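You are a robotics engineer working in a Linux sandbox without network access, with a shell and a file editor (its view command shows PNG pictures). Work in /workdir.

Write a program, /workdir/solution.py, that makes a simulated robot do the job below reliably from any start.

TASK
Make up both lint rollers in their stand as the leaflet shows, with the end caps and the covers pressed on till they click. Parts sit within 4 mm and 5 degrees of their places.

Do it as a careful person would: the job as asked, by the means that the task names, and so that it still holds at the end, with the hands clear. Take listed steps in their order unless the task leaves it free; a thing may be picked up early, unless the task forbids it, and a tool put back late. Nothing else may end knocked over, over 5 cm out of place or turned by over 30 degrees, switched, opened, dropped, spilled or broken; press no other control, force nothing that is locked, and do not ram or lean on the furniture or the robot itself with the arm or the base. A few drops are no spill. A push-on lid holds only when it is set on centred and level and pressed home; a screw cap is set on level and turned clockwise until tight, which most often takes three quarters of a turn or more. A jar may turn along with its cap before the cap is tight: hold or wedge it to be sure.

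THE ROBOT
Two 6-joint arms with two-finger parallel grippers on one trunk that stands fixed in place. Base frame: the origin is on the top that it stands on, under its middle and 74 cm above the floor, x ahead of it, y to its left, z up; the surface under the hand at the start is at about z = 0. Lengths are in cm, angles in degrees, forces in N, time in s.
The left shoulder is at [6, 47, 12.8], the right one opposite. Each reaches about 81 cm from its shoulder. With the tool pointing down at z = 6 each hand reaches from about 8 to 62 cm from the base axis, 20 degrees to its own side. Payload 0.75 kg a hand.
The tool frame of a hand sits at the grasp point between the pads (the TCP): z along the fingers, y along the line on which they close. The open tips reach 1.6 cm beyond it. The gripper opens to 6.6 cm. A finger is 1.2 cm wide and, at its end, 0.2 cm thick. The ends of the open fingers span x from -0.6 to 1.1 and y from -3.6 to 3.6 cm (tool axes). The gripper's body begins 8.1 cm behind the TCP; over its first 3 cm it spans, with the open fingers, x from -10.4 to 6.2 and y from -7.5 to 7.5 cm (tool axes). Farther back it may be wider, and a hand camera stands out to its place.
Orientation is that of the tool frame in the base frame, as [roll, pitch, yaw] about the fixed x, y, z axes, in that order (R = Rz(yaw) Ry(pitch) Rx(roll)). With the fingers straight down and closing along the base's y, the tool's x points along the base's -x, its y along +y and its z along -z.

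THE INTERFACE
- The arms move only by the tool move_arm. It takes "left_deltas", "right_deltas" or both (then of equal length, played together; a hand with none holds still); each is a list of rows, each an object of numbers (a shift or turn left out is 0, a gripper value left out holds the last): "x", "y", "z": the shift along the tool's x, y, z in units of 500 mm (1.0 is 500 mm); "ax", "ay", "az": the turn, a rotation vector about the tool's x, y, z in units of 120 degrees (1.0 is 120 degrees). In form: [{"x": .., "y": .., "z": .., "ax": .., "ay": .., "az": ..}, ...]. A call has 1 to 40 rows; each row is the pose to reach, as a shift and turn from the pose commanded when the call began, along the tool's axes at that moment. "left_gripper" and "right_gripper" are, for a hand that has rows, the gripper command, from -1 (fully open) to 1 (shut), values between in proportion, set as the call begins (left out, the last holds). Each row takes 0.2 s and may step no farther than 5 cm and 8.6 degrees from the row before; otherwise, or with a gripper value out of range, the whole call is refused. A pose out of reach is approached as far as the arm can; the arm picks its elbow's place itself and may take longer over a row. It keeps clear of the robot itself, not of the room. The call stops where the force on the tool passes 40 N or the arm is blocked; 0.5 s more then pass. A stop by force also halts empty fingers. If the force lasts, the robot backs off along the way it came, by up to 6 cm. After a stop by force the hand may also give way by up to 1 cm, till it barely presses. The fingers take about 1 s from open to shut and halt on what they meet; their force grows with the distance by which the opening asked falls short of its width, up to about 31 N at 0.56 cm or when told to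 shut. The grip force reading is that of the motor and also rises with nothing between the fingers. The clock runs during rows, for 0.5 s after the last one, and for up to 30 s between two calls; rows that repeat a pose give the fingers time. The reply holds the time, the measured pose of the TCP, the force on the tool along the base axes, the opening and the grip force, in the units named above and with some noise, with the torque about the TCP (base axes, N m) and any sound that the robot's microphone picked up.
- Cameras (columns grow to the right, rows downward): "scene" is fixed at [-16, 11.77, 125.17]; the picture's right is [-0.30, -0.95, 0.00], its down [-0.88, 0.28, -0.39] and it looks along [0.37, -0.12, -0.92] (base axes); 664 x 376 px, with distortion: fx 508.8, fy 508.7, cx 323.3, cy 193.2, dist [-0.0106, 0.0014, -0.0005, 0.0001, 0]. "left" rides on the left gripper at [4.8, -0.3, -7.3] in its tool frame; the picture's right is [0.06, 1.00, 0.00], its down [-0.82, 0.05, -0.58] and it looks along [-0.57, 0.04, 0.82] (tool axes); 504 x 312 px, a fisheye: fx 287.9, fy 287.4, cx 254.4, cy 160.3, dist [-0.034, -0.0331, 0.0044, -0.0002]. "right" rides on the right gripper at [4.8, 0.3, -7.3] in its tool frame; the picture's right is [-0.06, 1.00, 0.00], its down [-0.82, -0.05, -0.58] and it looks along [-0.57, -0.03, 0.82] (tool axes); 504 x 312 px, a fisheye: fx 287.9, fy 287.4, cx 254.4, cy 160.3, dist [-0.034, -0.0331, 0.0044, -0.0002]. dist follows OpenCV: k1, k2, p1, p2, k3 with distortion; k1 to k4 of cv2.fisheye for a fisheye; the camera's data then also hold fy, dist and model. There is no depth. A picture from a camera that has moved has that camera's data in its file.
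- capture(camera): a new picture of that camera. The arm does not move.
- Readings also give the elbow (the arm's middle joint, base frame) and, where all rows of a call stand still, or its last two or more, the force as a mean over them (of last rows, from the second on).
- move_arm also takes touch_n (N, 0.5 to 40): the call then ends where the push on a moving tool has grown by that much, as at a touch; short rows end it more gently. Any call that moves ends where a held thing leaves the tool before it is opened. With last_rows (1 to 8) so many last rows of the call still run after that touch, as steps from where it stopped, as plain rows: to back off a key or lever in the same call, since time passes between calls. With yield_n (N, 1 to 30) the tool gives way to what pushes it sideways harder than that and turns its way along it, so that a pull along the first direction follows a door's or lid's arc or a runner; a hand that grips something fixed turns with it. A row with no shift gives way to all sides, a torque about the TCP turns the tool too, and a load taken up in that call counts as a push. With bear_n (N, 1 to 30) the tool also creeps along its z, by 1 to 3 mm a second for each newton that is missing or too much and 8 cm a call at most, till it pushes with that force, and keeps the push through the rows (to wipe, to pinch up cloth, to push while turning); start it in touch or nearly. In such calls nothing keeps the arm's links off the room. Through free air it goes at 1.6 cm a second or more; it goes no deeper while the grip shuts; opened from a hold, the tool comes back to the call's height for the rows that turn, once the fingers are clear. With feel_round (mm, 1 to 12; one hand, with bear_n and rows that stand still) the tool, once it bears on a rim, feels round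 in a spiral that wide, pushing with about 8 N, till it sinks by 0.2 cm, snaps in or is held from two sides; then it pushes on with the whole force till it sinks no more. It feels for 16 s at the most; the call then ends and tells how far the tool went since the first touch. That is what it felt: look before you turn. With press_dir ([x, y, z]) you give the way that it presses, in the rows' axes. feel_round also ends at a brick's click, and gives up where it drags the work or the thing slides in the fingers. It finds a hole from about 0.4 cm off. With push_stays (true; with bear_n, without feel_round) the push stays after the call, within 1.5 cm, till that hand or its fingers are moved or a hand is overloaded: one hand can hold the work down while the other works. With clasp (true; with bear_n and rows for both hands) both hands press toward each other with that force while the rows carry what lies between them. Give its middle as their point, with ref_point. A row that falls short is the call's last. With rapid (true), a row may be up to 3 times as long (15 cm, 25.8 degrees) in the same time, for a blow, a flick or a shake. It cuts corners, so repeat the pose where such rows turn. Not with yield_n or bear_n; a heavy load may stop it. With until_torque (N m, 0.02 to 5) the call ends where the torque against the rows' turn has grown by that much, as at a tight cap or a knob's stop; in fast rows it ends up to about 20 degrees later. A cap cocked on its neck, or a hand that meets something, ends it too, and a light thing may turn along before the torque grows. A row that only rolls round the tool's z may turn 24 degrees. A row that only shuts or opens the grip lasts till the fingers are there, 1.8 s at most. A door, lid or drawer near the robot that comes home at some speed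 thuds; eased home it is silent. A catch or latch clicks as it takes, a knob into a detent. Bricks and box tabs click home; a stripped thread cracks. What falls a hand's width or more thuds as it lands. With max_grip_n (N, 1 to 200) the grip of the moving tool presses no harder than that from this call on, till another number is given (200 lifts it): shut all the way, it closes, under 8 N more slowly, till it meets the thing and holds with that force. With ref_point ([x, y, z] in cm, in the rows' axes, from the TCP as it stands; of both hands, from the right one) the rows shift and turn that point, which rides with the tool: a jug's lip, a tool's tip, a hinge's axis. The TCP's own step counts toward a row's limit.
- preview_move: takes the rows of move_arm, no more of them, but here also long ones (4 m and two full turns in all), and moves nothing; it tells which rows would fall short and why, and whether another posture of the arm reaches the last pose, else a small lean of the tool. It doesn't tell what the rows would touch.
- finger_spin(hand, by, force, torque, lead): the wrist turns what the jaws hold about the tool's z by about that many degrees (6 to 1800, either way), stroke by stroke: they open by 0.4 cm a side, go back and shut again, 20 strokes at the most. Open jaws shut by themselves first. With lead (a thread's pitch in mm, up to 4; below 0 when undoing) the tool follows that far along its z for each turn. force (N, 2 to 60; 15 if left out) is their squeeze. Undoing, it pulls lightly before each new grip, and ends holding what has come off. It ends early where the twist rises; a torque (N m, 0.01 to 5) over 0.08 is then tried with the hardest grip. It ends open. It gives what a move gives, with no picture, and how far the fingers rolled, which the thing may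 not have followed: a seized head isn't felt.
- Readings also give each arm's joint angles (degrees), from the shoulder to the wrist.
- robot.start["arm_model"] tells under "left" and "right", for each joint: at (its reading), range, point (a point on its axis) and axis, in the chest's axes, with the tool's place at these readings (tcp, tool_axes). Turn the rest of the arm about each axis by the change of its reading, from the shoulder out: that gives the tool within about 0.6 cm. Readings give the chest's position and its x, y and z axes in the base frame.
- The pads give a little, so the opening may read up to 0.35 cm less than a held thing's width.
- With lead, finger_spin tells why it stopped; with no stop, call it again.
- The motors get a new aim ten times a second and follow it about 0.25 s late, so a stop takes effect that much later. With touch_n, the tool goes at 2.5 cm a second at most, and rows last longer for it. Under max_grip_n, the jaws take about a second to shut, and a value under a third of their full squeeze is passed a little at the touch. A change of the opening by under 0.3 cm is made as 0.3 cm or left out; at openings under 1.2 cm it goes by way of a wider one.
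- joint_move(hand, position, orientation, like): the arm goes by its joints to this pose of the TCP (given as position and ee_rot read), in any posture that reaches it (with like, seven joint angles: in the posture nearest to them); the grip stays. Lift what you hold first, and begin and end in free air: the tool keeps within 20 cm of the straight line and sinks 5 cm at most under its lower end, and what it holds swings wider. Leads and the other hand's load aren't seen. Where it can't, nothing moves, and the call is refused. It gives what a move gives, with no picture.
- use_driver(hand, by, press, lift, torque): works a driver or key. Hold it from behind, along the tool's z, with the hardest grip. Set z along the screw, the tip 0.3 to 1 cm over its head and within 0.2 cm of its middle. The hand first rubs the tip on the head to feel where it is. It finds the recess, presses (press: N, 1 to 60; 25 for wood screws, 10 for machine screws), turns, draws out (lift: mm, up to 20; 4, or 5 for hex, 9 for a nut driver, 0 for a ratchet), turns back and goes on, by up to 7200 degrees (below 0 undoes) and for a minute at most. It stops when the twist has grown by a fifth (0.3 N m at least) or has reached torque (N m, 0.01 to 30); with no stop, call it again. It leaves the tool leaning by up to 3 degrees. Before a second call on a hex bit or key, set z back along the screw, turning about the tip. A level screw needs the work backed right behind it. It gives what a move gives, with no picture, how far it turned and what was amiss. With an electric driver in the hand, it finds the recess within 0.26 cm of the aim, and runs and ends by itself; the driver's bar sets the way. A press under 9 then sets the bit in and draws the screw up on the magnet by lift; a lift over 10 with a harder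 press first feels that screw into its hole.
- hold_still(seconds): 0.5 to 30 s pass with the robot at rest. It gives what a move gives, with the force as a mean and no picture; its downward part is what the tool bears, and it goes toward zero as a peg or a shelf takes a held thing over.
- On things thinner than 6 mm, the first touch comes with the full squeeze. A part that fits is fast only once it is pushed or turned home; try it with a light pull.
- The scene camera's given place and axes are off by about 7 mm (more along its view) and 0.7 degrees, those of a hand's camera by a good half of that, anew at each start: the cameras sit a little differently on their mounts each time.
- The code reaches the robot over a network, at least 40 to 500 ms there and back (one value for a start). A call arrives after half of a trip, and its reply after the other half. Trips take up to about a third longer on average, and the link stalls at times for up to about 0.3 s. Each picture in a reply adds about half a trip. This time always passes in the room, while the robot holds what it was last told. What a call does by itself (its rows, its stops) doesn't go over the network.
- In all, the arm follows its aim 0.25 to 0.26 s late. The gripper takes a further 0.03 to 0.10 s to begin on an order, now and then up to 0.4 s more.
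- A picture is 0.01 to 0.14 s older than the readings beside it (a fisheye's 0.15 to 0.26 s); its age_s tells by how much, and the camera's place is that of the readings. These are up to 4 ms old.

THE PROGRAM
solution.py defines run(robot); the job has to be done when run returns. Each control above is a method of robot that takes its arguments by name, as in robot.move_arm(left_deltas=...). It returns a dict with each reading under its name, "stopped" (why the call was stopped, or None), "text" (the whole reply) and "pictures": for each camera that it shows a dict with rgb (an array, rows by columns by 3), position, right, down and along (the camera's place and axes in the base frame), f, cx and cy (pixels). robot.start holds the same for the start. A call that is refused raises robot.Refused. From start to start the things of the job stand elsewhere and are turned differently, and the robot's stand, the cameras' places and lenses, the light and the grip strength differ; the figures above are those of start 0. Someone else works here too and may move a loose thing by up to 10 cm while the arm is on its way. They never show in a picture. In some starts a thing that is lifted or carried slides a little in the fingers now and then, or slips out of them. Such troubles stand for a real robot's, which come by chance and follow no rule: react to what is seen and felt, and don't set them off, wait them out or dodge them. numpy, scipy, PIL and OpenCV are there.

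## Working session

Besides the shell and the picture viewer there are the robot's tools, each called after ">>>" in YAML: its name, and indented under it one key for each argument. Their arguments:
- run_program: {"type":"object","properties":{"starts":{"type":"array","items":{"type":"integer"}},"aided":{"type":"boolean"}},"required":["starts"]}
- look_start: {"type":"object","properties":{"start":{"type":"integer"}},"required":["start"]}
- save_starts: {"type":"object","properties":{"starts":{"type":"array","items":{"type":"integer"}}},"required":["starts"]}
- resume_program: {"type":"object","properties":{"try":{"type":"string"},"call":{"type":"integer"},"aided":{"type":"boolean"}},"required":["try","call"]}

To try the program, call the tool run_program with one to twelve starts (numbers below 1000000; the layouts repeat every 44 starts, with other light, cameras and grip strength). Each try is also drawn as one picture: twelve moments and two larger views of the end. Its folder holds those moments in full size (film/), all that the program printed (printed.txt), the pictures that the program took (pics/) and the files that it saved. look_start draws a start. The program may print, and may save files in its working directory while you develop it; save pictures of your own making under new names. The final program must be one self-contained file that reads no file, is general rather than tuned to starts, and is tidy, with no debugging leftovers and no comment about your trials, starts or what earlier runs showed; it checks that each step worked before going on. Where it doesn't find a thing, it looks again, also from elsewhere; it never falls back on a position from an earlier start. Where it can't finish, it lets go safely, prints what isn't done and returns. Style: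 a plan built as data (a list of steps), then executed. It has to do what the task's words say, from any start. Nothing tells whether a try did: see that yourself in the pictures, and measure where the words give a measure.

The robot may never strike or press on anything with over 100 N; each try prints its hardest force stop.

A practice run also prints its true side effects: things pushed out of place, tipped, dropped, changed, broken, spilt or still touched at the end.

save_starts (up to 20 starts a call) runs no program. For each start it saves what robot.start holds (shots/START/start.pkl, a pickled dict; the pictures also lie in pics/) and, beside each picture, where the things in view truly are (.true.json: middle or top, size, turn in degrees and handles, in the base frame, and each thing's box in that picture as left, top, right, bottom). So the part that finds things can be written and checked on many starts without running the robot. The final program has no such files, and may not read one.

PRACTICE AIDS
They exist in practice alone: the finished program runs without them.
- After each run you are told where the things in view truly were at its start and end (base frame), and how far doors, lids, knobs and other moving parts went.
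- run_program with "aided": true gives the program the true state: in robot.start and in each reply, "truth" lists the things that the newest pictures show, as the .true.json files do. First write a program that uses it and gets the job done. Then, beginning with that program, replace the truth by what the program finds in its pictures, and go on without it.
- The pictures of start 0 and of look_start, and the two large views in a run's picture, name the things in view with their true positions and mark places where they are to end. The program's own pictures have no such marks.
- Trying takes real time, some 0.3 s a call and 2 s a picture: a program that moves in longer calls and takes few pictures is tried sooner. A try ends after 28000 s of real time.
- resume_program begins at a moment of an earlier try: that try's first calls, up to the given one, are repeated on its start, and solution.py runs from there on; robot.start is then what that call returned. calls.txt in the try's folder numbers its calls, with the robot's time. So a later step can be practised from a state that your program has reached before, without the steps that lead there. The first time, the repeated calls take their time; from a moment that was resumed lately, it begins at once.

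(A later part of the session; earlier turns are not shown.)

```bash
cd /workdir && grep -B14 -A3 "did not go on" runs/017_start0/log.txt | cut -c1-150; echo; grep -v "slide" runs/017_start3/log.txt | sed -n '/begin set the small cap/,/begin press the small cap/p' | cut -c1-170; echo; sed -n '/begin press the small cap/,/begin set the large cover/p' runs/017_start15/log.txt | cut -c1-150
```

```text
  #182 fit small handle 0.82 moved 0.24 cm 0.7 deg true [31.3, 15.9, 4.2] tilt 90 (#182) err [-0.11  0.02 -0.23] mis 
  #183 slide reach [-1.01 -0.08 -3.56] left [-0.08 -0.   -0.02] 0.3 deg F [ 2.8 -1.5  3.3] w 3.98
  #185 fit small handle 0.81 moved 0.08 cm 0.2 deg true [31.3, 15.9, 4.2] tilt 90 (#185) err [-0.11 -0.02 -0.16] mis 
  #186 slide reach [-0.99 -0.04 -3.27] left [ 0.03  0.02 -0.09] 0.2 deg F [ 2.3 -1.1  4.1] w 3.98
  #188 slide take [0. 0. 7.] left [ 0.01 -0.03  0.09] 0.1 deg F [-0.6  0.3 -6.8] w 1.79
  #204 fit small handle 0.84 moved 0.32 cm 0.7 deg true [29.9, -5.5, 18.0] tilt 0 (#204) err [ 0.02 -0.07  0.05] mis [0.25 6.78 0.42]
  #204 fit stand 0.85 moved 0.02 cm 0.1 deg
  #205 slide reach [ 0.2  -0.28 -1.84] left [ 0.07  0.03 -0.35] 0.5 deg F [-1.   0.3  2.8] w 1.79
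  #206 slide reach [ 0.07  0.03 -0.35] left [-0.02  0.06  0.08] 0.2 deg F [-0.9  0.9  2.2] w 1.79
  #207 slide lower [-0.01  0.04 -0.4 ] left [-0.08  0.09 -0.19] 0.2 deg F [-1.  -0.9  3.1] w 1.79
  #208 slide lower [-0.05  0.07 -0.4 ] left [-0.02  0.01 -0.33] 1.2 deg F [ 0.6 -4.   7.4] w 1.79
  #209 slide lower [-0.03  0.04 -0.33] left [-0.03  0.01 -0.33] 1.2 deg F [ 0.2 -4.9  8.8] w 1.79
  #210 slide reach [-0.05  0.03  0.66] left [ 0.1  -0.08  1.07] 2.2 deg F [-1.  -0.8 -5.4] w 1.79
  #211 slide reach [ 0.1  -0.08  1.07] left [-0.07  0.01  0.11] 0.1 deg F [ 1.5  0.1 -5.8] w 1.82
Could not set the small handle in its place: the small handle did not go on.
== #212 t=292 begin set the small handle in its place
  #217 refused joint_move it found no way there; nothing moved
  #219 refused joint_move it found no way there; nothing moved

== #450 t=544 begin set the small cap in its place
  grasp left h 1.9 pitch 65 cam over tool z [ 0.04 -0.41 -0.91] 0.1 s
  #458 fit small cap 0.78 moved 0.11 cm 3.2 deg true [46.4, 11.4, 1.6] tilt 0 (#458) err [ 0.13 -0.05  0.06] mis 
  #461 fit small cap 0.00 moved 0.00 cm 0.0 deg true [40.2, 17.5, 1.6] tilt 0 (#461) err [ 6.33 -6.15  0.06] mis 
Could not set the small cap in its place: the small cap is not where it was.
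== #463 t=560 begin set the small cap in its place
  #478 identify 3 views 0 s
     small cap [40.27 17.43  1.53] axis [-0.06  0.14  0.99] true [40.2, 17.5, 1.6] tilt 0 (#478) err [ 0.16 -0.09 -0.07]
  grasp left h 1.9 pitch 65 cam over tool z [-0.34  0.02 -0.94] 0.1 s
  #484 fit small cap 0.78 moved 0.16 cm 2.9 deg true [40.2, 17.5, 1.6] tilt 0 (#484) err [ 0.2  -0.16  0.06] mis 
  #487 fit small cap 0.71 moved 0.06 cm 0.1 deg true [40.2, 17.5, 1.6] tilt 0 (#487) err [ 0.16 -0.15  0.03] mis 
  #500 refused joint_move it found no way there; nothing moved
  #501 move_arm TEXT ["right hand out of reach, approached as far as the arm can: row 34 (row 34: the arm would meet the robot's body; short by 0.4 cm and 1.0 degrees)"]
  #502 refused joint_move it found no way there; nothing moved
  #504 refused joint_move it found no way there; nothing moved
  #509 fit small cap 0.59 moved 0.70 cm 6.3 deg true [30.1, -3.8, 26.1] tilt 23 (#509) err [-0.05 -0.12 -0.1 ] mis [1.9  5.49 5.16]
  #509 fit small handle 0.68 moved 0.10 cm 0.2 deg true [30.1, -5.7, 11.3] tilt 0 (#509) err [-0.05 -0.07 -0.09] mis [ 0.11 -0.06  0.25]
  #509 fit small roll 0.79 moved 0.08 cm 0.9 deg true [30.0, -5.7, 15.6] tilt 0 (#509) err [ 0.06 -0.07 -0.07] mis [0.06 0.02 1.07]
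  #510 move_arm TEXT ['stops so far: 1, the hardest at 41 N', 'stopped in row 6 (right hand): the force on the tool passed its limit at 41 N (the readings are from after 
Could not set the small cap in its place: the left arm stopped in row 6 (right hand): the force on the tool passed its limit at 41 N (the readings are from after the stop
  #511 hold_still TEXT ['stops so far: 1, the hardest at 41 N']
== #511 t=626 begin set the small cap in its place
  #512 joint_move TEXT ['stops so far: 1, the hardest at 41 N']
  #513 joint_move TEXT ['stops so far: 1, the hardest at 41 N']
  #514 joint_move TEXT ['stops so far: 1, the hardest at 41 N']
  #515 joint_move TEXT ['stops so far: 1, the hardest at 41 N']
  #516 joint_move TEXT ['stops so far: 1, the hardest at 41 N']
  #517 move_arm TEXT ['stops so far: 1, the hardest at 41 N']
  #518 joint_move TEXT ['stops so far: 1, the hardest at 41 N']
  #519 joint_move TEXT ['stops so far: 1, the hardest at 41 N']
  #520 hold_still TEXT ['stops so far: 1, the hardest at 41 N']
  #522 joint_move TEXT ['stops so far: 1, the hardest at 41 N']
  #523 joint_move TEXT ['stops so far: 1, the hardest at 41 N']
  #524 joint_move TEXT ['stops so far: 1, the hardest at 41 N']
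  #525 joint_move TEXT ['stops so far: 1, the hardest at 41 N']
  #526 hold_still TEXT ['stops so far: 1, the hardest at 41 N']
  #528 hold_still TEXT ['stops so far: 1, the hardest at 41 N']
  #529 fit small cap 0.55 moved 0.06 cm 10.4 deg true [30.3, -5.7, 24.6] tilt 21 (#529) err [-0.08 -0.01 -0.14] mis [ 0.12  3.99 10.51]
  #529 fit small handle 0.62 moved 0.18 cm 0.5 deg true [30.1, -5.7, 11.3] tilt 0 (#529) err [ 0.11 -0.02 -0.12] mis [ 0.23 -0.09  0.53]
  #529 fit small roll 0.65 moved 0.13 cm 0.2 deg true [30.0, -5.7, 15.6] tilt 0 (#529) err [ 0.09 -0.   -0.05] mis [0.1  0.07 0.31]
  #530 move_arm TEXT ['stops so far: 1, the hardest at 41 N']
  #531 move_arm TEXT ['stops so far: 1, the hardest at 41 N']
  #532 joint_move TEXT ['stops so far: 1, the hardest at 41 N']
  #533 hold_still TEXT ['stops so far: 1, the hardest at 41 N']
  #535 joint_move TEXT ['stops so far: 1, the hardest at 41 N']
  #536 joint_move TEXT ['stops so far: 1, the hardest at 41 N']
  #537 joint_move TEXT ['stops so far: 1, the hardest at 41 N']
  #538 joint_move TEXT ['stops so far: 1, the hardest at 41 N']
  #539 hold_still TEXT ['stops so far: 1, the hardest at 41 N']
  #541 hold_still TEXT ['stops so far: 1, the hardest at 41 N']
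  #542 fit small cap 0.82 moved 0.12 cm 20.5 deg true [30.1, -5.7, 23.1] tilt 23 (#542) err [-0.04  0.04 -0.06] mis [ 0.3   2.67 20.87]
  #542 fit small handle 0.57 moved 0.21 cm 0.4 deg true [30.1, -5.7, 11.3] tilt 0 (#542) err [ 0.07  0.01 -0.18] mis [ 0.21 -0.15  0.38]
  #542 fit small roll 0.82 moved 0.16 cm 0.2 deg true [30.0, -5.7, 15.6] tilt 0 (#542) err [ 0.06  0.01 -0.1 ] mis [0.1  0.08 0.25]
  #543 move_arm TEXT ['stops so far: 1, the hardest at 41 N']
  #544 joint_move TEXT ['stops so far: 1, the hardest at 41 N']
  #545 hold_still TEXT ['stops so far: 1, the hardest at 41 N']
  #547 joint_move TEXT ['stops so far: 1, the hardest at 41 N']
  #548 joint_move TEXT ['stops so far: 1, the hardest at 41 N']
  #549 joint_move TEXT ['stops so far: 1, the hardest at 41 N']
  #550 hold_still TEXT ['stops so far: 1, the hardest at 41 N']
  #552 hold_still TEXT ['stops so far: 1, the hardest at 41 N']
  #553 fit small cap 0.75 moved 0.02 cm 2.1 deg true [30.2, -5.7, 22.7] tilt 2 (#553) err [ 0.05  0.02 -0.01] mis [0.22 2.23 2.19]
  #553 fit small handle 0.73 moved 0.16 cm 0.4 deg true [30.1, -5.7, 11.3] tilt 0 (#553) err [ 0.02 -0.02 -0.14] mis [ 0.17 -0.11  0.37]
  #553 fit small roll 0.73 moved 0.17 cm 0.1 deg true [30.0, -5.7, 15.6] tilt 0 (#553) err [ 0.07  0.02 -0.11] mis [0.07 0.03 0.45]
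  #554 move_arm TEXT ['stops so far: 1, the hardest at 41 N']
  #555 move_arm TEXT ['stops so far: 1, the hardest at 41 N']
  #556 move_arm TEXT ['stops so far: 1, the hardest at 41 N']
  #557 move_arm TEXT ['stops so far: 1, the hardest at 41 N']
  #558 move_arm TEXT ['stops so far: 1, the hardest at 41 N']
  #559 move_arm TEXT ['stops so far: 1, the hardest at 41 N']
  #560 move_arm TEXT ['stops so far: 1, the hardest at 41 N']
  #561 move_arm TEXT ['stops so far: 1, the hardest at 41 N']
  #562 move_arm TEXT ['stops so far: 1, the hardest at 41 N']
  #563 move_arm TEXT ['stops so far: 1, the hardest at 41 N']
  #564 move_arm TEXT ['stops so far: 1, the hardest at 41 N']
  #565 joint_move TEXT ['stops so far: 1, the hardest at 41 N']
  #566 hold_still TEXT ['stops so far: 1, the hardest at 41 N']
  #568 hold_still TEXT ['stops so far: 1, the hardest at 41 N']
  #569 fit small cap 0.65 moved 0.13 cm 0.2 deg true [30.1, -5.8, 20.6] tilt 0 (#569) err [ 0.04  0.01 -0.03] mis [ 0.06 -0.1   0.41]
  #569 fit small handle 0.48 moved 0.13 cm 0.2 deg true [30.1, -5.8, 11.3] tilt 0 (#569) err [0.03 0.04 0.07] mis [0.04 0.1  0.23]
  #569 fit small roll 0.71 moved 0.10 cm 0.1 deg true [30.1, -5.7, 15.6] tilt 0 (#569) err [-0.01 -0.04 -0.07] mis [ 0.04 -0.14  0.37]
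== #569 t=693 begin press the small cap on till it clicks

== #468 t=638 begin press the small cap on till it clicks
  #476 slide reach [ 0.05  0.   -2.18] left [ 0.06 -0.    0.09] 0.4 deg F [ 6.2 14.1  5.7] w 0.0
  #477 slide press_home [ 0.06 -0.   -0.41] left [-0.07  0.05 -0.05] 0.6 deg F [ 6.8 14.4  6.3] w 0.0
  #478 slide press_home [-0.07  0.05 -0.45] left [0.01 0.09 0.23] 0.3 deg F [-3.7 -5.4 -1.9] w 0.0
  #479 slide press_home [ 0.01  0.09 -0.17] left [ 0.03  0.09 -0.1 ] 0.4 deg F [ -4.2 -10.1  -2.9] w 0.0
  #480 slide press_home [ 0.03  0.09 -0.5 ] left [-0.06 -0.15 -0.51] 0.8 deg F [ 6.4 12.8  8.3] w 0.0
  #481 slide press_home [0. 0. 0.] left [0.03 0.09 0.03] 0.3 deg F [-0.9 -3.5 -1.1] w 0.0
  #482 slide press_home [0. 0. 0.] left [ 0.07 -0.02  0.01] 0.2 deg F [-1.3 -0.5  4. ] w 0.0
  #483 slide press_home [0. 0. 0.] left [-0.06  0.01  0.  ] 0.2 deg F [ 2.6  2.2 11.3] w 0.0
  #484 slide press_home [0. 0. 0.] left [0.03 0.04 0.05] 0.2 deg F [-0.2  1.1 15.1] w 0.0
  #485 move_arm TEXT ['heard: snap']
  #485 slide press_home [0. 0. 0.] left [ 0.02 -0.02  0.09] 0.1 deg F [-0.7 -1.9 18.1] w 0.0
  #487 slide reach [0.03 0.   4.06] left [-0.05 -0.07  0.45] 0.1 deg F [ -7.  -12.9  -9.1] w 0.0
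  #495 fit small cap 0.71 moved 0.23 cm 1.1 deg true [25.5, -5.3, 20.5] tilt 2 (#495) err [ 0.04 -0.02 -0.09] mis [ 0.39 -0.09  1.21]
  #495 fit small handle 0.71 moved 0.29 cm 0.1 deg true [25.3, -5.6, 11.3] tilt 2 (#495) err [ 0.02 -0.05 -0.1 ] mis [ 0.29 -0.07  0.14]
  #495 fit small roll 0.35 moved 0.53 cm 1.7 deg true [25.4, -5.5, 15.6] tilt 178 (#495) err [0.08 0.04 0.  ] mis [0.13 0.11 1.75]
== #495 t=674 begin set the large cover in its place
```

```bash
cd /workdir && for s in 0 3; do echo start $s; grep -B2 "heard" runs/017_start$s/log.txt | grep -v '^--' | cut -c1-130 | awk 'NR%3!=1'; grep -A1 "heard" runs/017_start$s/log.txt | grep slide | cut -c1-130; done; grep -h "fit " runs/017_start0/log.txt | grep -i "cover" | cut -c1-150
```

```text
start 0
  #463 slide press_home [0. 0. 0.] left [-0.03 -0.08  0.03] 0.3 deg F [ 1.6 -1.3 20.3] w 0.0
  #464 move_arm TEXT ['heard: snap']
  #540 slide press_home [0. 0. 0.] left [ 0.05  0.06 -0.  ] 0.2 deg F [ 2.9  4.7 21.6] w 0.0
  #541 move_arm TEXT ['heard: snap']
  #626 slide press_home [0. 0. 0.] left [0.03 0.   0.02] 0.0 deg F [ 1.5 -3.5 12.5] w 0.0
  #627 move_arm TEXT ['heard: snap']
  #730 slide press_home [0. 0. 0.] left [0.   0.09 0.09] 0.1 deg F [ 2.   2.9 14.9] w 0.0
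  #731 move_arm TEXT ['heard: snap']
  #464 slide press_home [0. 0. 0.] left [ 0.01 -0.    0.09] 0.0 deg F [-2.2  3.1 21.6] w 0.0
  #541 slide press_home [0. 0. 0.] left [0.02 0.09 0.11] 0.4 deg F [-3.3 -5.  17. ] w 0.0
  #627 slide press_home [0. 0. 0.] left [ 0.06 -0.01  0.11] 0.3 deg F [ 3.2 -9.1 22.6] w 0.0
  #731 slide press_home [0. 0. 0.] left [0.07 0.08 0.07] 0.3 deg F [ 3.7  7.1 21.9] w 0.0
start 3
  #434 slide press_home [0. 0. 0.] left [ 0.01 -0.05  0.09] 0.3 deg F [-2.3  5.9  9.4] w 0.0
  #435 move_arm TEXT ['heard: snap']
  #586 slide press_home [0. 0. 0.] left [0.03 0.07 0.04] 0.1 deg F [ 4.8  7.9 22.6] w 0.0
  #587 move_arm TEXT ['heard: snap', 'stops so far: 1, the hardest at 41 N']
  #691 slide press_home [0. 0. 0.] left [ 0.01 -0.03  0.01] 0.1 deg F [ 3.2 -4.1 15.6] w 0.0
  #692 move_arm TEXT ['heard: snap', 'stops so far: 1, the hardest at 41 N']
  #781 slide press_home [0. 0. 0.] left [0.04 0.03 0.02] 0.3 deg F [ 2.2  3.4 12.3] w 0.0
  #782 move_arm TEXT ['heard: snap', 'stops so far: 1, the hardest at 41 N']
  #435 slide press_home [0. 0. 0.] left [0.   0.01 0.04] 0.0 deg F [ 2.2 -5.2 22.4] w 0.0
  #587 slide press_home [0. 0. 0.] left [-0.05  0.04  0.07] 0.1 deg F [ 3.4  5.7 26.6] w 0.0
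  #692 slide press_home [0. 0. 0.] left [-0.02 -0.08  0.07] 0.3 deg F [-1.7  2.6 16.7] w 0.0
  #782 slide press_home [0. 0. 0.] left [0.03 0.05 0.09] 0.2 deg F [ 4.6  7.3 20.5] w 0.0
  #559 fit large cover 0.41 moved 0.49 cm 2.7 deg true [46.0, -20.7, 3.4] tilt 90 (#559) err [-0.1   0.25 -0.28] mis 
  #562 fit large cover 0.36 moved 0.31 cm 1.7 deg true [46.0, -20.7, 3.4] tilt 90 (#562) err [-0.38  0.37 -0.22] mis 
  #580 fit large cover 0.46 moved 0.66 cm 2.1 deg true [29.8, 3.5, 32.5] tilt 3 (#580) err [-0.17 -0.18 -0.07] mis [ 0.56 14.8   2.17]
  #612 fit large cover 0.37 moved 0.50 cm 1.3 deg true [30.1, 3.8, 17.5] tilt 0 (#612) err [-0.23 -0.22 -0.32] mis [ 0.3  -0.76  0.05]
  #637 fit large cover 0.53 moved 0.60 cm 0.0 deg true [30.1, 3.8, 17.4] tilt 0 (#637) err [-0.07 -0.01 -0.04] mis [0.29 0.04 1.04]
  #646 fit small cover 0.55 moved 0.85 cm 6.1 deg true [33.8, -25.5, 2.9] tilt 90 (#646) err [0.24 0.31 0.75] mis 
  #649 fit small cover 0.57 moved 0.07 cm 0.5 deg true [33.8, -25.5, 2.9] tilt 90 (#649) err [0.24 0.29 0.69] mis 
  #667 fit small cover 0.52 moved 0.69 cm 5.3 deg true [30.7, -5.5, 29.5] tilt 7 (#667) err [-0.08 -0.13 -0.02] mis [ 0.06 13.14  5.41]
  #680 fit small cover 0.57 moved 0.07 cm 1.1 deg true [30.1, -5.9, 28.0] tilt 2 (#680) err [-0.11 -0.11 -0.01] mis [ 0.35 11.49  1.43]
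  #712 fit small cover 0.51 moved 0.40 cm 1.3 deg true [30.1, -5.8, 16.5] tilt 0 (#712) err [-0.22 -0.03 -0.32] mis [ 0.47 -0.44  0.74]
  #741 fit small cover 0.51 moved 0.42 cm 1.3 deg true [30.1, -5.8, 16.4] tilt 0 (#741) err [ 0.05  0.1  -0.14] mis [ 0.34 -0.24  1.79]
```

```bash
cd /workdir && ls && wc -l src/*.py && cat build.sh && cat src/a_geom.py src/b_things.py
```

```text
__pycache__
build.sh
cal2.pkl
cal2.py
cam0.py
col.py
design.py
dev.py
dev_survey.py
fake.py
fr.py
fr2.py
g.npy
kin.py
main.py
mont.py
my
off1.py
off2.py
off3.py
off4.py
ov.py
pics
prof.py
prof2.py
refit.py
runs
shots
solution.py
src
start0
t1.py
t2.py
t3.py
t4.py
t5.py
t6.py
t7.py
t8.py
tools_truth.py
  197 src/a_geom.py
  216 src/b_things.py
  291 src/c_view.py
  230 src/d_arm.py
  196 src/e_cell.py
   75 src/f_grasp.py
  167 src/g_steps.py
   59 src/h_plan.py
 1431 total
cd /workdir; cat src/*.py > main.py
"""Makes up two lint rollers in their stand: handles, sticky rolls, end caps, covers.

Both arms are first calibrated against the work mat and the stand. Then one hand takes
each part while the camera of the other measures it against the place where it belongs.
Lengths are in cm; poses are 4 x 4 matrices in the base frame.
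"""
import contextlib
import itertools
import warnings
from dataclasses import dataclass

import cv2
import numpy as np
from numpy.linalg import inv, norm
from scipy.optimize import least_squares
from scipy.spatial import ConvexHull
from scipy.spatial.transform import Rotation

X, Y, Z = np.eye(3)
rad, deg = np.radians, np.degrees


class Trouble(Exception):
    """A step did not go as it should."""


class Stopped(Trouble):
    """The robot ended a move early."""


# ---------------------------------------------------------------- geometry

def about(axis, angle):
    """Turn(s) about coordinate axis 0, 1 or 2."""
    i, j = (axis + 1) % 3, (axis + 2) % 3
    pose = np.zeros(np.shape(angle) + (4, 4))
    pose[..., axis, axis] = pose[..., 3, 3] = 1
    pose[..., i, i] = pose[..., j, j] = np.cos(angle)
    pose[..., j, i], pose[..., i, j] = np.sin(angle), -np.sin(angle)
    return pose


def shift(vector):
    pose = about(0, np.zeros(np.shape(vector)[:-1]))
    pose[..., :3, 3] = vector
    return pose


def twist(six):
    """Pose from a shift and a rotation vector."""
    pose = shift(six[:3])
    pose[:3, :3] = cv2.Rodrigues(np.array(six[3:], float))[0]
    return pose


def untwist(pose):
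    return np.r_[pose[:3, 3], Rotation.from_matrix(pose[:3, :3]).as_rotvec()]


def place(pose, points):
    return np.asarray(points, float) @ np.swapaxes(pose[..., :3, :3], -1, -2) + (
        pose[..., None, :3, 3] if pose.ndim > 2 else pose[:3, 3])


def gap(start, end):
    """Shift and turn, along the base axes, that take one pose to another."""
    return np.r_[end[:3, 3] - start[:3, 3], untwist(end @ inv(start))[3:]]


def moved(pose, six):
    """A pose shifted, and turned about its own origin, along the base axes."""
    return shift(pose[:3, 3]) @ twist(six) @ shift(-pose[:3, 3]) @ pose


def in_line(pose, axis):
    """The pose nearest to the first that has the origin and the z of the second."""
    cross = np.cross(pose[:3, 2], axis[:3, 2])
    angle = np.arctan2(norm(cross), pose[:3, 2] @ axis[:3, 2])
    return moved(pose, np.r_[axis[:3, 3] - pose[:3, 3], angle * unit(cross)])


def aimed(azimuth, pitch, roll=0):
    """Tool axes pointing to an azimuth, so far below level; at roll 0 the camera is underneath."""
    return about(2, rad(azimuth)) @ about(1, rad(90 + np.asarray(pitch))) @ about(2, rad(roll))


def unit(vectors):
    return vectors / (norm(vectors, axis=-1, keepdims=True) + 1e-12)


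def ring(count):
    angles = np.arange(count) * 2 * np.pi / count
    return np.c_[np.cos(angles), np.sin(angles), np.zeros(count)]


def ramp(value, low, high):
    return np.clip((value - low) / (high - low), 0, 1)


# ---------------------------------------------------------------- the robot's build

SHOULDERS = {"left": (6, 47, 12.8), "right": (6, -47, 12.8)}
UPPER_ARM, FOREARM, HAND = np.array([5.955, 0, 30]), 30, 19.98
JOINT_RANGE = rad([[-160, -95, 25, -165, -98, -165], [160, 64, 165, 165, 112, 165]])
JOINT_LEVERS = np.array([50, 50, 45, 14, 24, 12])
JOINT_SLACK = rad([0.1, 0.9, 0.35, 0.12, 0.12, 0.1])  # how far friction lets a joint trail its aim
JOINT_STIFFNESS = 100 * np.array([150, 220, 330, 80, 150, 80])  # N cm a radian
FULL_OPENING = 6.6
# A finger in sections: z, least and most x, inner and outer y beyond half the opening.
FINGER = np.array([[1.6, -0.35, 0.8, 0, 0.25], [-4, -2.6, 2.6, 0.5, 2.6],
                   [-5.5, -3.1, 3.2, 0.65, 2.8], [-8.1, -2.3, 2.3, 0.7, 2.8]])
# Balls (x, y, z, radius) that hold the rest of the hand, the forearm and the upper arm.
HAND_BALLS = np.array([[x, y, -9.4, 1.8] for x in (-1.1, 1.1) for y in np.linspace(-6.5, 6.5, 6)]
                      + [[5.3, 0, -8.3, 1.3], [3.3, 0, -9.2, 1], [-9, 0, -12, 3.2], [-5, 0, -13, 2.2],
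                         [0, 0, -12.5, 3.5], [0, 0, -16, 3.8], [0, 0, -20, 3.8]])
FOREARM_BALLS = np.array([[0, 0, z, 3.6] for z in np.linspace(0, 26, 7)])
UPPER_BALLS = np.array([[0, 0, z, 4.5] for z in np.linspace(9, 30, 4)])


def links(joints):
    """Poses of upper arm, forearm and tool, from the shoulder."""
    q = np.moveaxis(joints, -1, 0)
    upper = about(2, q[0]) @ about(1, q[1])
    fore = upper @ shift(UPPER_ARM) @ about(1, q[2])
    wrist = fore @ shift(FOREARM * Z) @ about(2, q[3]) @ about(1, q[4]) @ about(2, q[5])
    return upper, fore, wrist @ shift(HAND * Z)


def postures(tool):
    """Joint angles for tool pose(s), for both bends of the wrist; NaN out of reach."""
    x, y, z = np.moveaxis(tool[..., :3, 3] - HAND * tool[..., :3, 2], -1, 0)
    upper, crank = norm(UPPER_ARM), np.arctan2(UPPER_ARM[0], UPPER_ARM[2])
    cosine = (x * x + y * y + z * z - upper ** 2 - FOREARM ** 2) / (2 * upper * FOREARM)
    bend = np.arccos(np.where(abs(cosine) < 1, cosine, np.nan))
    waist, elbow = np.arctan2(y, x), bend + crank
    shoulder = (np.arctan2(np.hypot(x, y), z) - crank
                - np.arctan2(FOREARM * np.sin(bend), upper + FOREARM * cosine))
    m = about(1, -shoulder - elbow) @ about(2, -waist) @ tool
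    return np.array([np.stack([waist, shoulder, elbow, np.arctan2(s * m[..., 1, 2], s * m[..., 0, 2]),
                               s * np.arccos(np.clip(m[..., 2, 2], -1, 1)),
                               np.arctan2(s * m[..., 2, 1], -s * m[..., 2, 0])], -1) for s in (1, -1)])


def joint_distance(a, b):
    """Roughly how far the hand sweeps between postures."""
    return norm((a - b) * JOINT_LEVERS, axis=-1)


def jacobian(joints):
    """For each joint, how the tool shifts and turns with it."""
    return np.array([gap(links(joints)[2], links(joints + 1e-4 * step)[2]) / 1e-4 for step in np.eye(6)])


def finger_corners(opening, side):
    return np.array([[x, side * (opening / 2 + y), row[0]]
                     for row in FINGER for x in row[1:3] for y in row[3:]])


def finger_balls(opening):
    """Balls along both edges of both fingers, from the tips back."""
    balls = []
    for z in (1.4, 0.7, -0.1, -1.1, -2.4, -4, -5.5, -7.2):
        x0, x1, y0, y1 = (np.interp(-z, -FINGER[:, 0], column) for column in FINGER.T[1:])
        radius = (y1 - y0) / 2 + 0.05
        balls += [[x, side * (opening + y0 + y1) / 2, z, radius]
                  for x in (x0 + 0.8 * radius, x1 - 0.8 * radius) for side in (1, -1)]
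    return np.array(balls)


def placed_balls(pose, balls):
    centres = place(pose, balls[:, :3])
    return np.concatenate([centres, np.broadcast_to(balls[:, 3:], centres.shape[:-1] + (1,))], -1)


def ball_gaps(balls, others):
    """For each ball, its distance from the nearest of the others."""
    apart = norm(balls[..., :, None, :3] - others[..., None, :, :3], axis=-1)
    return (apart - others[..., None, :, 3]).min(-1) - balls[..., 3]


@dataclass
class Block:
    """A box, or a cylinder along its z, that the arms keep off."""
    pose: np.ndarray
    half: tuple
    round: bool = False

    def distance(self, points):
        x, y, z = np.moveaxis(abs(place(inv(self.pose), points)), -1, 0)
        a, b, c = self.half
        beyond = np.array([np.hypot(x, y) - a, z - c] if self.round else [x - a, y - b, z - c])
        return norm(np.maximum(beyond, 0), axis=0) + np.minimum(beyond.max(0), 0)


def clearances(balls, blocks):
    """The free space between each block and each ball."""
    return np.array([block.distance(balls[..., :3]) for block in blocks]) - balls[..., 3]


# ---------------------------------------------------------------- the things

class Lathe:
    """A turned shape: (radius, height) pairs from the bottom up. With a bore, only its near side shows."""

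    def __init__(self, colour, profile, bore=0.0, at=(0, 0, 0), opaque=True):
        self.colour, self.bore, self.at, self.opaque = colour, bore, np.array(at, float), opaque
        self.profile = np.array(profile, float)
        cones = np.c_[self.profile[:-1], self.profile[1:]]
        self.cones = cones[cones[:, 3] > cones[:, 1]]
        corners = profile + ([(bore, profile[0][1]), (bore, profile[-1][1])] if bore else [])
        self.circles = np.vstack([ring(int(22 * r) + 8) * r + h * Z for r, h in corners])

    def crossed(self, eye, points):
        """Whether the line from the eye to each point passes through the shape."""
        eye, rays = eye - self.at, points - eye
        r0, h0, r1, h1 = self.cones.T
        rise = rays[:, 2:] + 1e-9
        ends = np.array([(h0 - eye[2]) / rise, (h1 - eye[2]) / rise])
        first, last = np.maximum(ends.min(0), 0), np.minimum(ends.max(0), 1)
        slope = (r1 - r0) / (h1 - h0)
        radius, growth = r0 + slope * (eye[2] - h0), slope * rise
        square, mixed = (rays[:, :2] ** 2).sum(1)[:, None], (rays[:, :2] @ eye[:2])[:, None]
        t = np.array([first, last, np.clip((radius * growth - mixed) / (square - growth ** 2), first, last)])
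        off_axis = np.sqrt(abs(eye[:2] @ eye[:2] + 2 * mixed * t + square * t * t))
        return ((last > first) & (off_axis < radius + growth * t).any(0) & (off_axis > self.bore).any(0)).any(1)

    def outline(self, eye):
        """Points of the silhouette, and the outward direction at each, square to the line of sight."""
        local = eye - self.at
        points, tangents = [self.circles], [np.cross(Z, self.circles)]
        for r0, h0, r1, h1 in self.cones:
            cosine = (r0 + (r1 - r0) / (h1 - h0) * (local[2] - h0)) / norm(local[:2])
            if abs(cosine) < 1 and h1 - h0 > 0.25:
                for angle in np.arctan2(local[1], local[0]) + np.array([1, -1]) * np.arccos(cosine):
                    a, b = place(about(2, angle), [[r0, 0, h0], [r1, 0, h1]])
                    points.append(np.linspace(a, b, int((h1 - h0) / 0.3) + 3)[1:-1])
                    tangents.append(np.tile(b - a, (len(points[-1]), 1)))
        points = np.vstack(points) + self.at
        across = unit(np.cross(points - eye, np.vstack(tangents)))
        behind, ahead = (self.crossed(eye, eye + 9 * (points + step * across - eye)) for step in (-0.012, 0.012))
        edge = behind != ahead
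        if np.ptp(self.profile[:, 1]) < 0.1:
            edge &= abs(unit(eye - points)[:, 2]) > 0.3
        if self.bore:
            edge &= (points[:, :2] * unit(eye - points)[:, :2]).sum(1) > -0.1 * self.bore
        return points[edge], (across * np.where(behind, 1, -1)[:, None])[edge]

    def probes(self):
        """Points in the shape, and points just outside it."""
        low, high = self.profile[[0, -1], 1]
        heights = np.linspace(low, high, int((high - low) / 1.3) + 3)[1:-1]
        radii = np.interp(heights, self.profile[:, 1], self.profile[:, 0])[:, None, None]
        lifts, spokes = heights[:, None, None] * Z, ring(12 if self.bore else 6)
        inside = np.maximum(0.65 * radii, self.bore) * spokes + lifts
        outside = np.vstack([*((radii + 1.1) * spokes + lifts), 0.5 * spokes + (low - 1.2) * Z,
                             0.5 * spokes + (high + 1.2) * Z])
        return inside.reshape(-1, 3), outside


class Plate:
    """The rim of a level rectangle with round corners."""

    opaque = False

    def __init__(self, colour, half_x, half_y, height, corner, spacing):
        self.colour = colour
        points, normals = [], []
        for quarter in range(4):
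            a, b = np.array([half_x, half_y])[::(-1) ** quarter] - corner
            side = np.arange(-b + spacing / 2, b, spacing)
            arc = place(about(2, rad(np.arange(9, 90, 18))), [X])[:, 0][:5 * (corner > 0)]
            turn = about(2, quarter * np.pi / 2)
            points.append(place(turn, np.vstack([(a + corner) * X + side[:, None] * Y, [a, b, 0] + corner * arc])))
            normals.append(place(turn, np.vstack([np.tile(X, (len(side), 1)), arc])))
        self.points, self.normals = np.vstack(points) + height * Z, np.vstack(normals)

    def outline(self, eye):
        across = unit(np.cross(self.points - eye, np.cross(Z, self.normals)))
        return self.points, across * np.sign((across * self.normals).sum(1))[:, None]


@dataclass(eq=False)
class Thing:
    """Something that can be seen. While it is held, its pose is that in the holder's tool frame."""
    name: str
    shapes: list
    pose: np.ndarray = None
    holder: "Arm" = None

    def pose_in(self, view):
        return view.tools[self.holder] @ self.pose if self.holder else self.pose

    @property
    def world(self):
        return self.holder.tool @ self.pose if self.holder else self.pose

    def leeway(self):
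        """Its middle, and how far it may shift and turn there for each cm of doubt."""
        return np.eye(4), np.array([1, 1, 0.3, 0, 0, 0.1])


BOARD_TOP, STAND_TOP, SOCKET_FLOOR, COLLAR_TOP, CRADLE_HEIGHT = 0.8, 1.9, 1.97, 5.7, 4.2
BOARD_HALF = np.array([16, 36])
MAT_TONE = np.array([4.35, -0.03, 0.05])
STAND_ON_BOARD = np.array([-3, 0, 0])
SOCKETS = {"blue": np.array([0.6, 4.8, 0]), "pink": np.array([0.6, -4.83, 0])}


def make_scenery():
    def collar(colour, radius):
        return Lathe(colour, [(radius, 5.03), (radius, 5.6), (radius - 0.1, COLLAR_TOP)], at=SOCKETS[colour])

    return (Thing("board", [Plate("mat", 15.37, 35.32, BOARD_TOP, 0, 1.0)]),
            Thing("stand", [Plate("white", 5, 10, STAND_TOP, 2.82, 0.6), collar("blue", 2.07), collar("pink", 1.83)]))


@dataclass
class Kind:
    """How a kind of part is handled."""
    squeeze: float  # N
    pitches: tuple  # of the fingers below level, once the part is upright
    beyond: float  # how far the fingertips pass its axis
    clicks: bool


KINDS = {"handle": Kind(20, (0, 15, 30), 0.9, False),
         "roll": Kind(10, (0, 15, 30, 45, 60), 1.0, False),
         "cap": Kind(15, (45, 55, 65, 75, 85), 0.2, True),
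         "cover": Kind(10, (0, 15, 30, 45), 1.0, True)}


@dataclass(eq=False)
class Part(Thing):
    """A part of a roller. Its z points up once it is in place, with the origin at its lower end."""
    kind: str = ""
    colour: str = ""
    stack: list = None  # cylinders (radius, from, to) that hold it
    holds: tuple = ()  # heights at which it may be gripped
    base: Thing = None  # what it goes on
    offset: np.ndarray = None  # where it sits on that
    stroke: float = 0  # how far it slides to get there
    fitted: bool = False
    clicked: bool = False
    last_seen: np.ndarray = None

    def __post_init__(self):
        self.radius = max(radius for radius, _, _ in self.stack)
        self.width = 2 * self.stack[-1][0]
        self.length = self.stack[-1][2]

    @property
    def seat(self):
        return self.base.pose @ shift(self.offset)

    @property
    def middle(self):
        return place(self.world, self.length / 2 * Z)

    def leeway(self):
        lean = 0.02 if self.fitted else min(0.15, 1.5 / self.length)
        return shift(self.length / 2 * Z), np.array([1, 1, 1, lean, lean, 0])

    def misplacement(self):
        """How far it is beside and above its seat, and by how many degrees it leans."""
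        local = inv(self.seat) @ self.world
        return norm(local[:2, 3]), local[2, 3], deg(np.arccos(min(local[2, 2], 1)))

    def blocks(self):
        return [Block(self.world @ shift(Z * (low + high) / 2), (radius, radius, (high - low) / 2), True)
                for radius, low, high in self.stack]

    def balls(self):
        balls = []
        for radius, low, high in self.stack:
            inset = min(0.7 * radius, (high - low) / 2)
            balls += [[0, 0, h, radius] for h in np.linspace(low + inset, high - inset, int((high - low) / radius) + 1)]
        return np.array(balls)

    def rests(self):
        """The poses in which it may rest, with its middle over the origin."""
        heights = {"handle": [CRADLE_HEIGHT - BOARD_TOP, self.radius]}.get(self.kind, [self.radius])
        yaws = rad(np.arange(0, 180 if self.kind in ("roll", "cap") else 360, 30 if self.kind == "cap" else 10))
        return [shift(0 * Z)] * (self.kind in ("roll", "cap")) + [
            shift(height * Z) @ about(2, yaw) @ about(1, np.pi / 2) @ shift(-self.length / 2 * Z)
            for height in heights for yaw in yaws]


FLANGE_TOP, BOSS_TOP, STUD_HEIGHT, CAP_HEIGHT = 8.97, 9.6, 0.8, 1.6


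def make_roller(stand, size, colour, grip, spindle, flange, length):
    """The four parts of one roller, from the radii of its handle and the length of its roll."""
    def part(kind, shapes, stack, holds, base, offset, stroke):
        return Part(f"{size} {kind}", shapes, None, None, kind, colour, stack, holds, base, offset, stroke)

    top, roll, cap = BOSS_TOP + length + 0.2, flange - 0.55, flange - 0.85
    profile = [(grip - 0.4, 0), (grip - 0.12, 0.2), (grip, 0.6), (grip, 4), (grip - 0.11, 5.3), (grip - 0.11, 7.2),
               (grip, 7.95), (grip + 0.33, 8.55), (flange, 8.55), (flange, FLANGE_TOP), (flange - 0.4, FLANGE_TOP),
               (flange - 0.4, 9.45), (flange - 0.55, BOSS_TOP), (spindle, BOSS_TOP), (spindle, top - 0.2),
               (spindle - 0.15, top), (0.55, top), (0.55, top + STUD_HEIGHT - 0.1), (0.45, top + STUD_HEIGHT)]
    handle = part("handle", [Lathe(colour, profile)],
                  [(grip, 0, 8.2), (flange, 8.2, BOSS_TOP), (spindle, BOSS_TOP, top + STUD_HEIGHT)],
                  (12.5, 13.5), stand, SOCKETS[colour] + SOCKET_FLOOR * Z, COLLAR_TOP - SOCKET_FLOOR)
    core = [Lathe("core", [(spindle + 0.25, h), (spindle + 0.25, h + 0.02)], opaque=False) for h in (-0.02, length)]
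    rim = Lathe(colour, [(flange, 0), (flange, 0.9)], bore=flange - 0.15)
    tube = Lathe(f"clear {colour}", [(flange - 0.15, 0.9), (flange - 0.15, length + 3)], opaque=False)
    return [handle,
            part("roll", [Lathe("paper", [(roll, 0), (roll, length)])] + core, [(roll, 0, length)],
                 (length / 2, length - 2.5), handle, BOSS_TOP * Z, top + STUD_HEIGHT - BOSS_TOP),
            part("cap", [Lathe(colour, [(cap, 0), (cap, CAP_HEIGHT - 0.2), (cap - 0.2, CAP_HEIGHT)])],
                 [(cap, 0, CAP_HEIGHT)], (0.75,), handle, top * Z, STUD_HEIGHT),
            part("cover", [rim, tube], [(flange, 0, 0.9), (flange - 0.15, 0.9, length + 3)],
                 (length / 2 + 0.5, length - 1), handle, FLANGE_TOP * Z, top + CAP_HEIGHT - FLANGE_TOP)]
```

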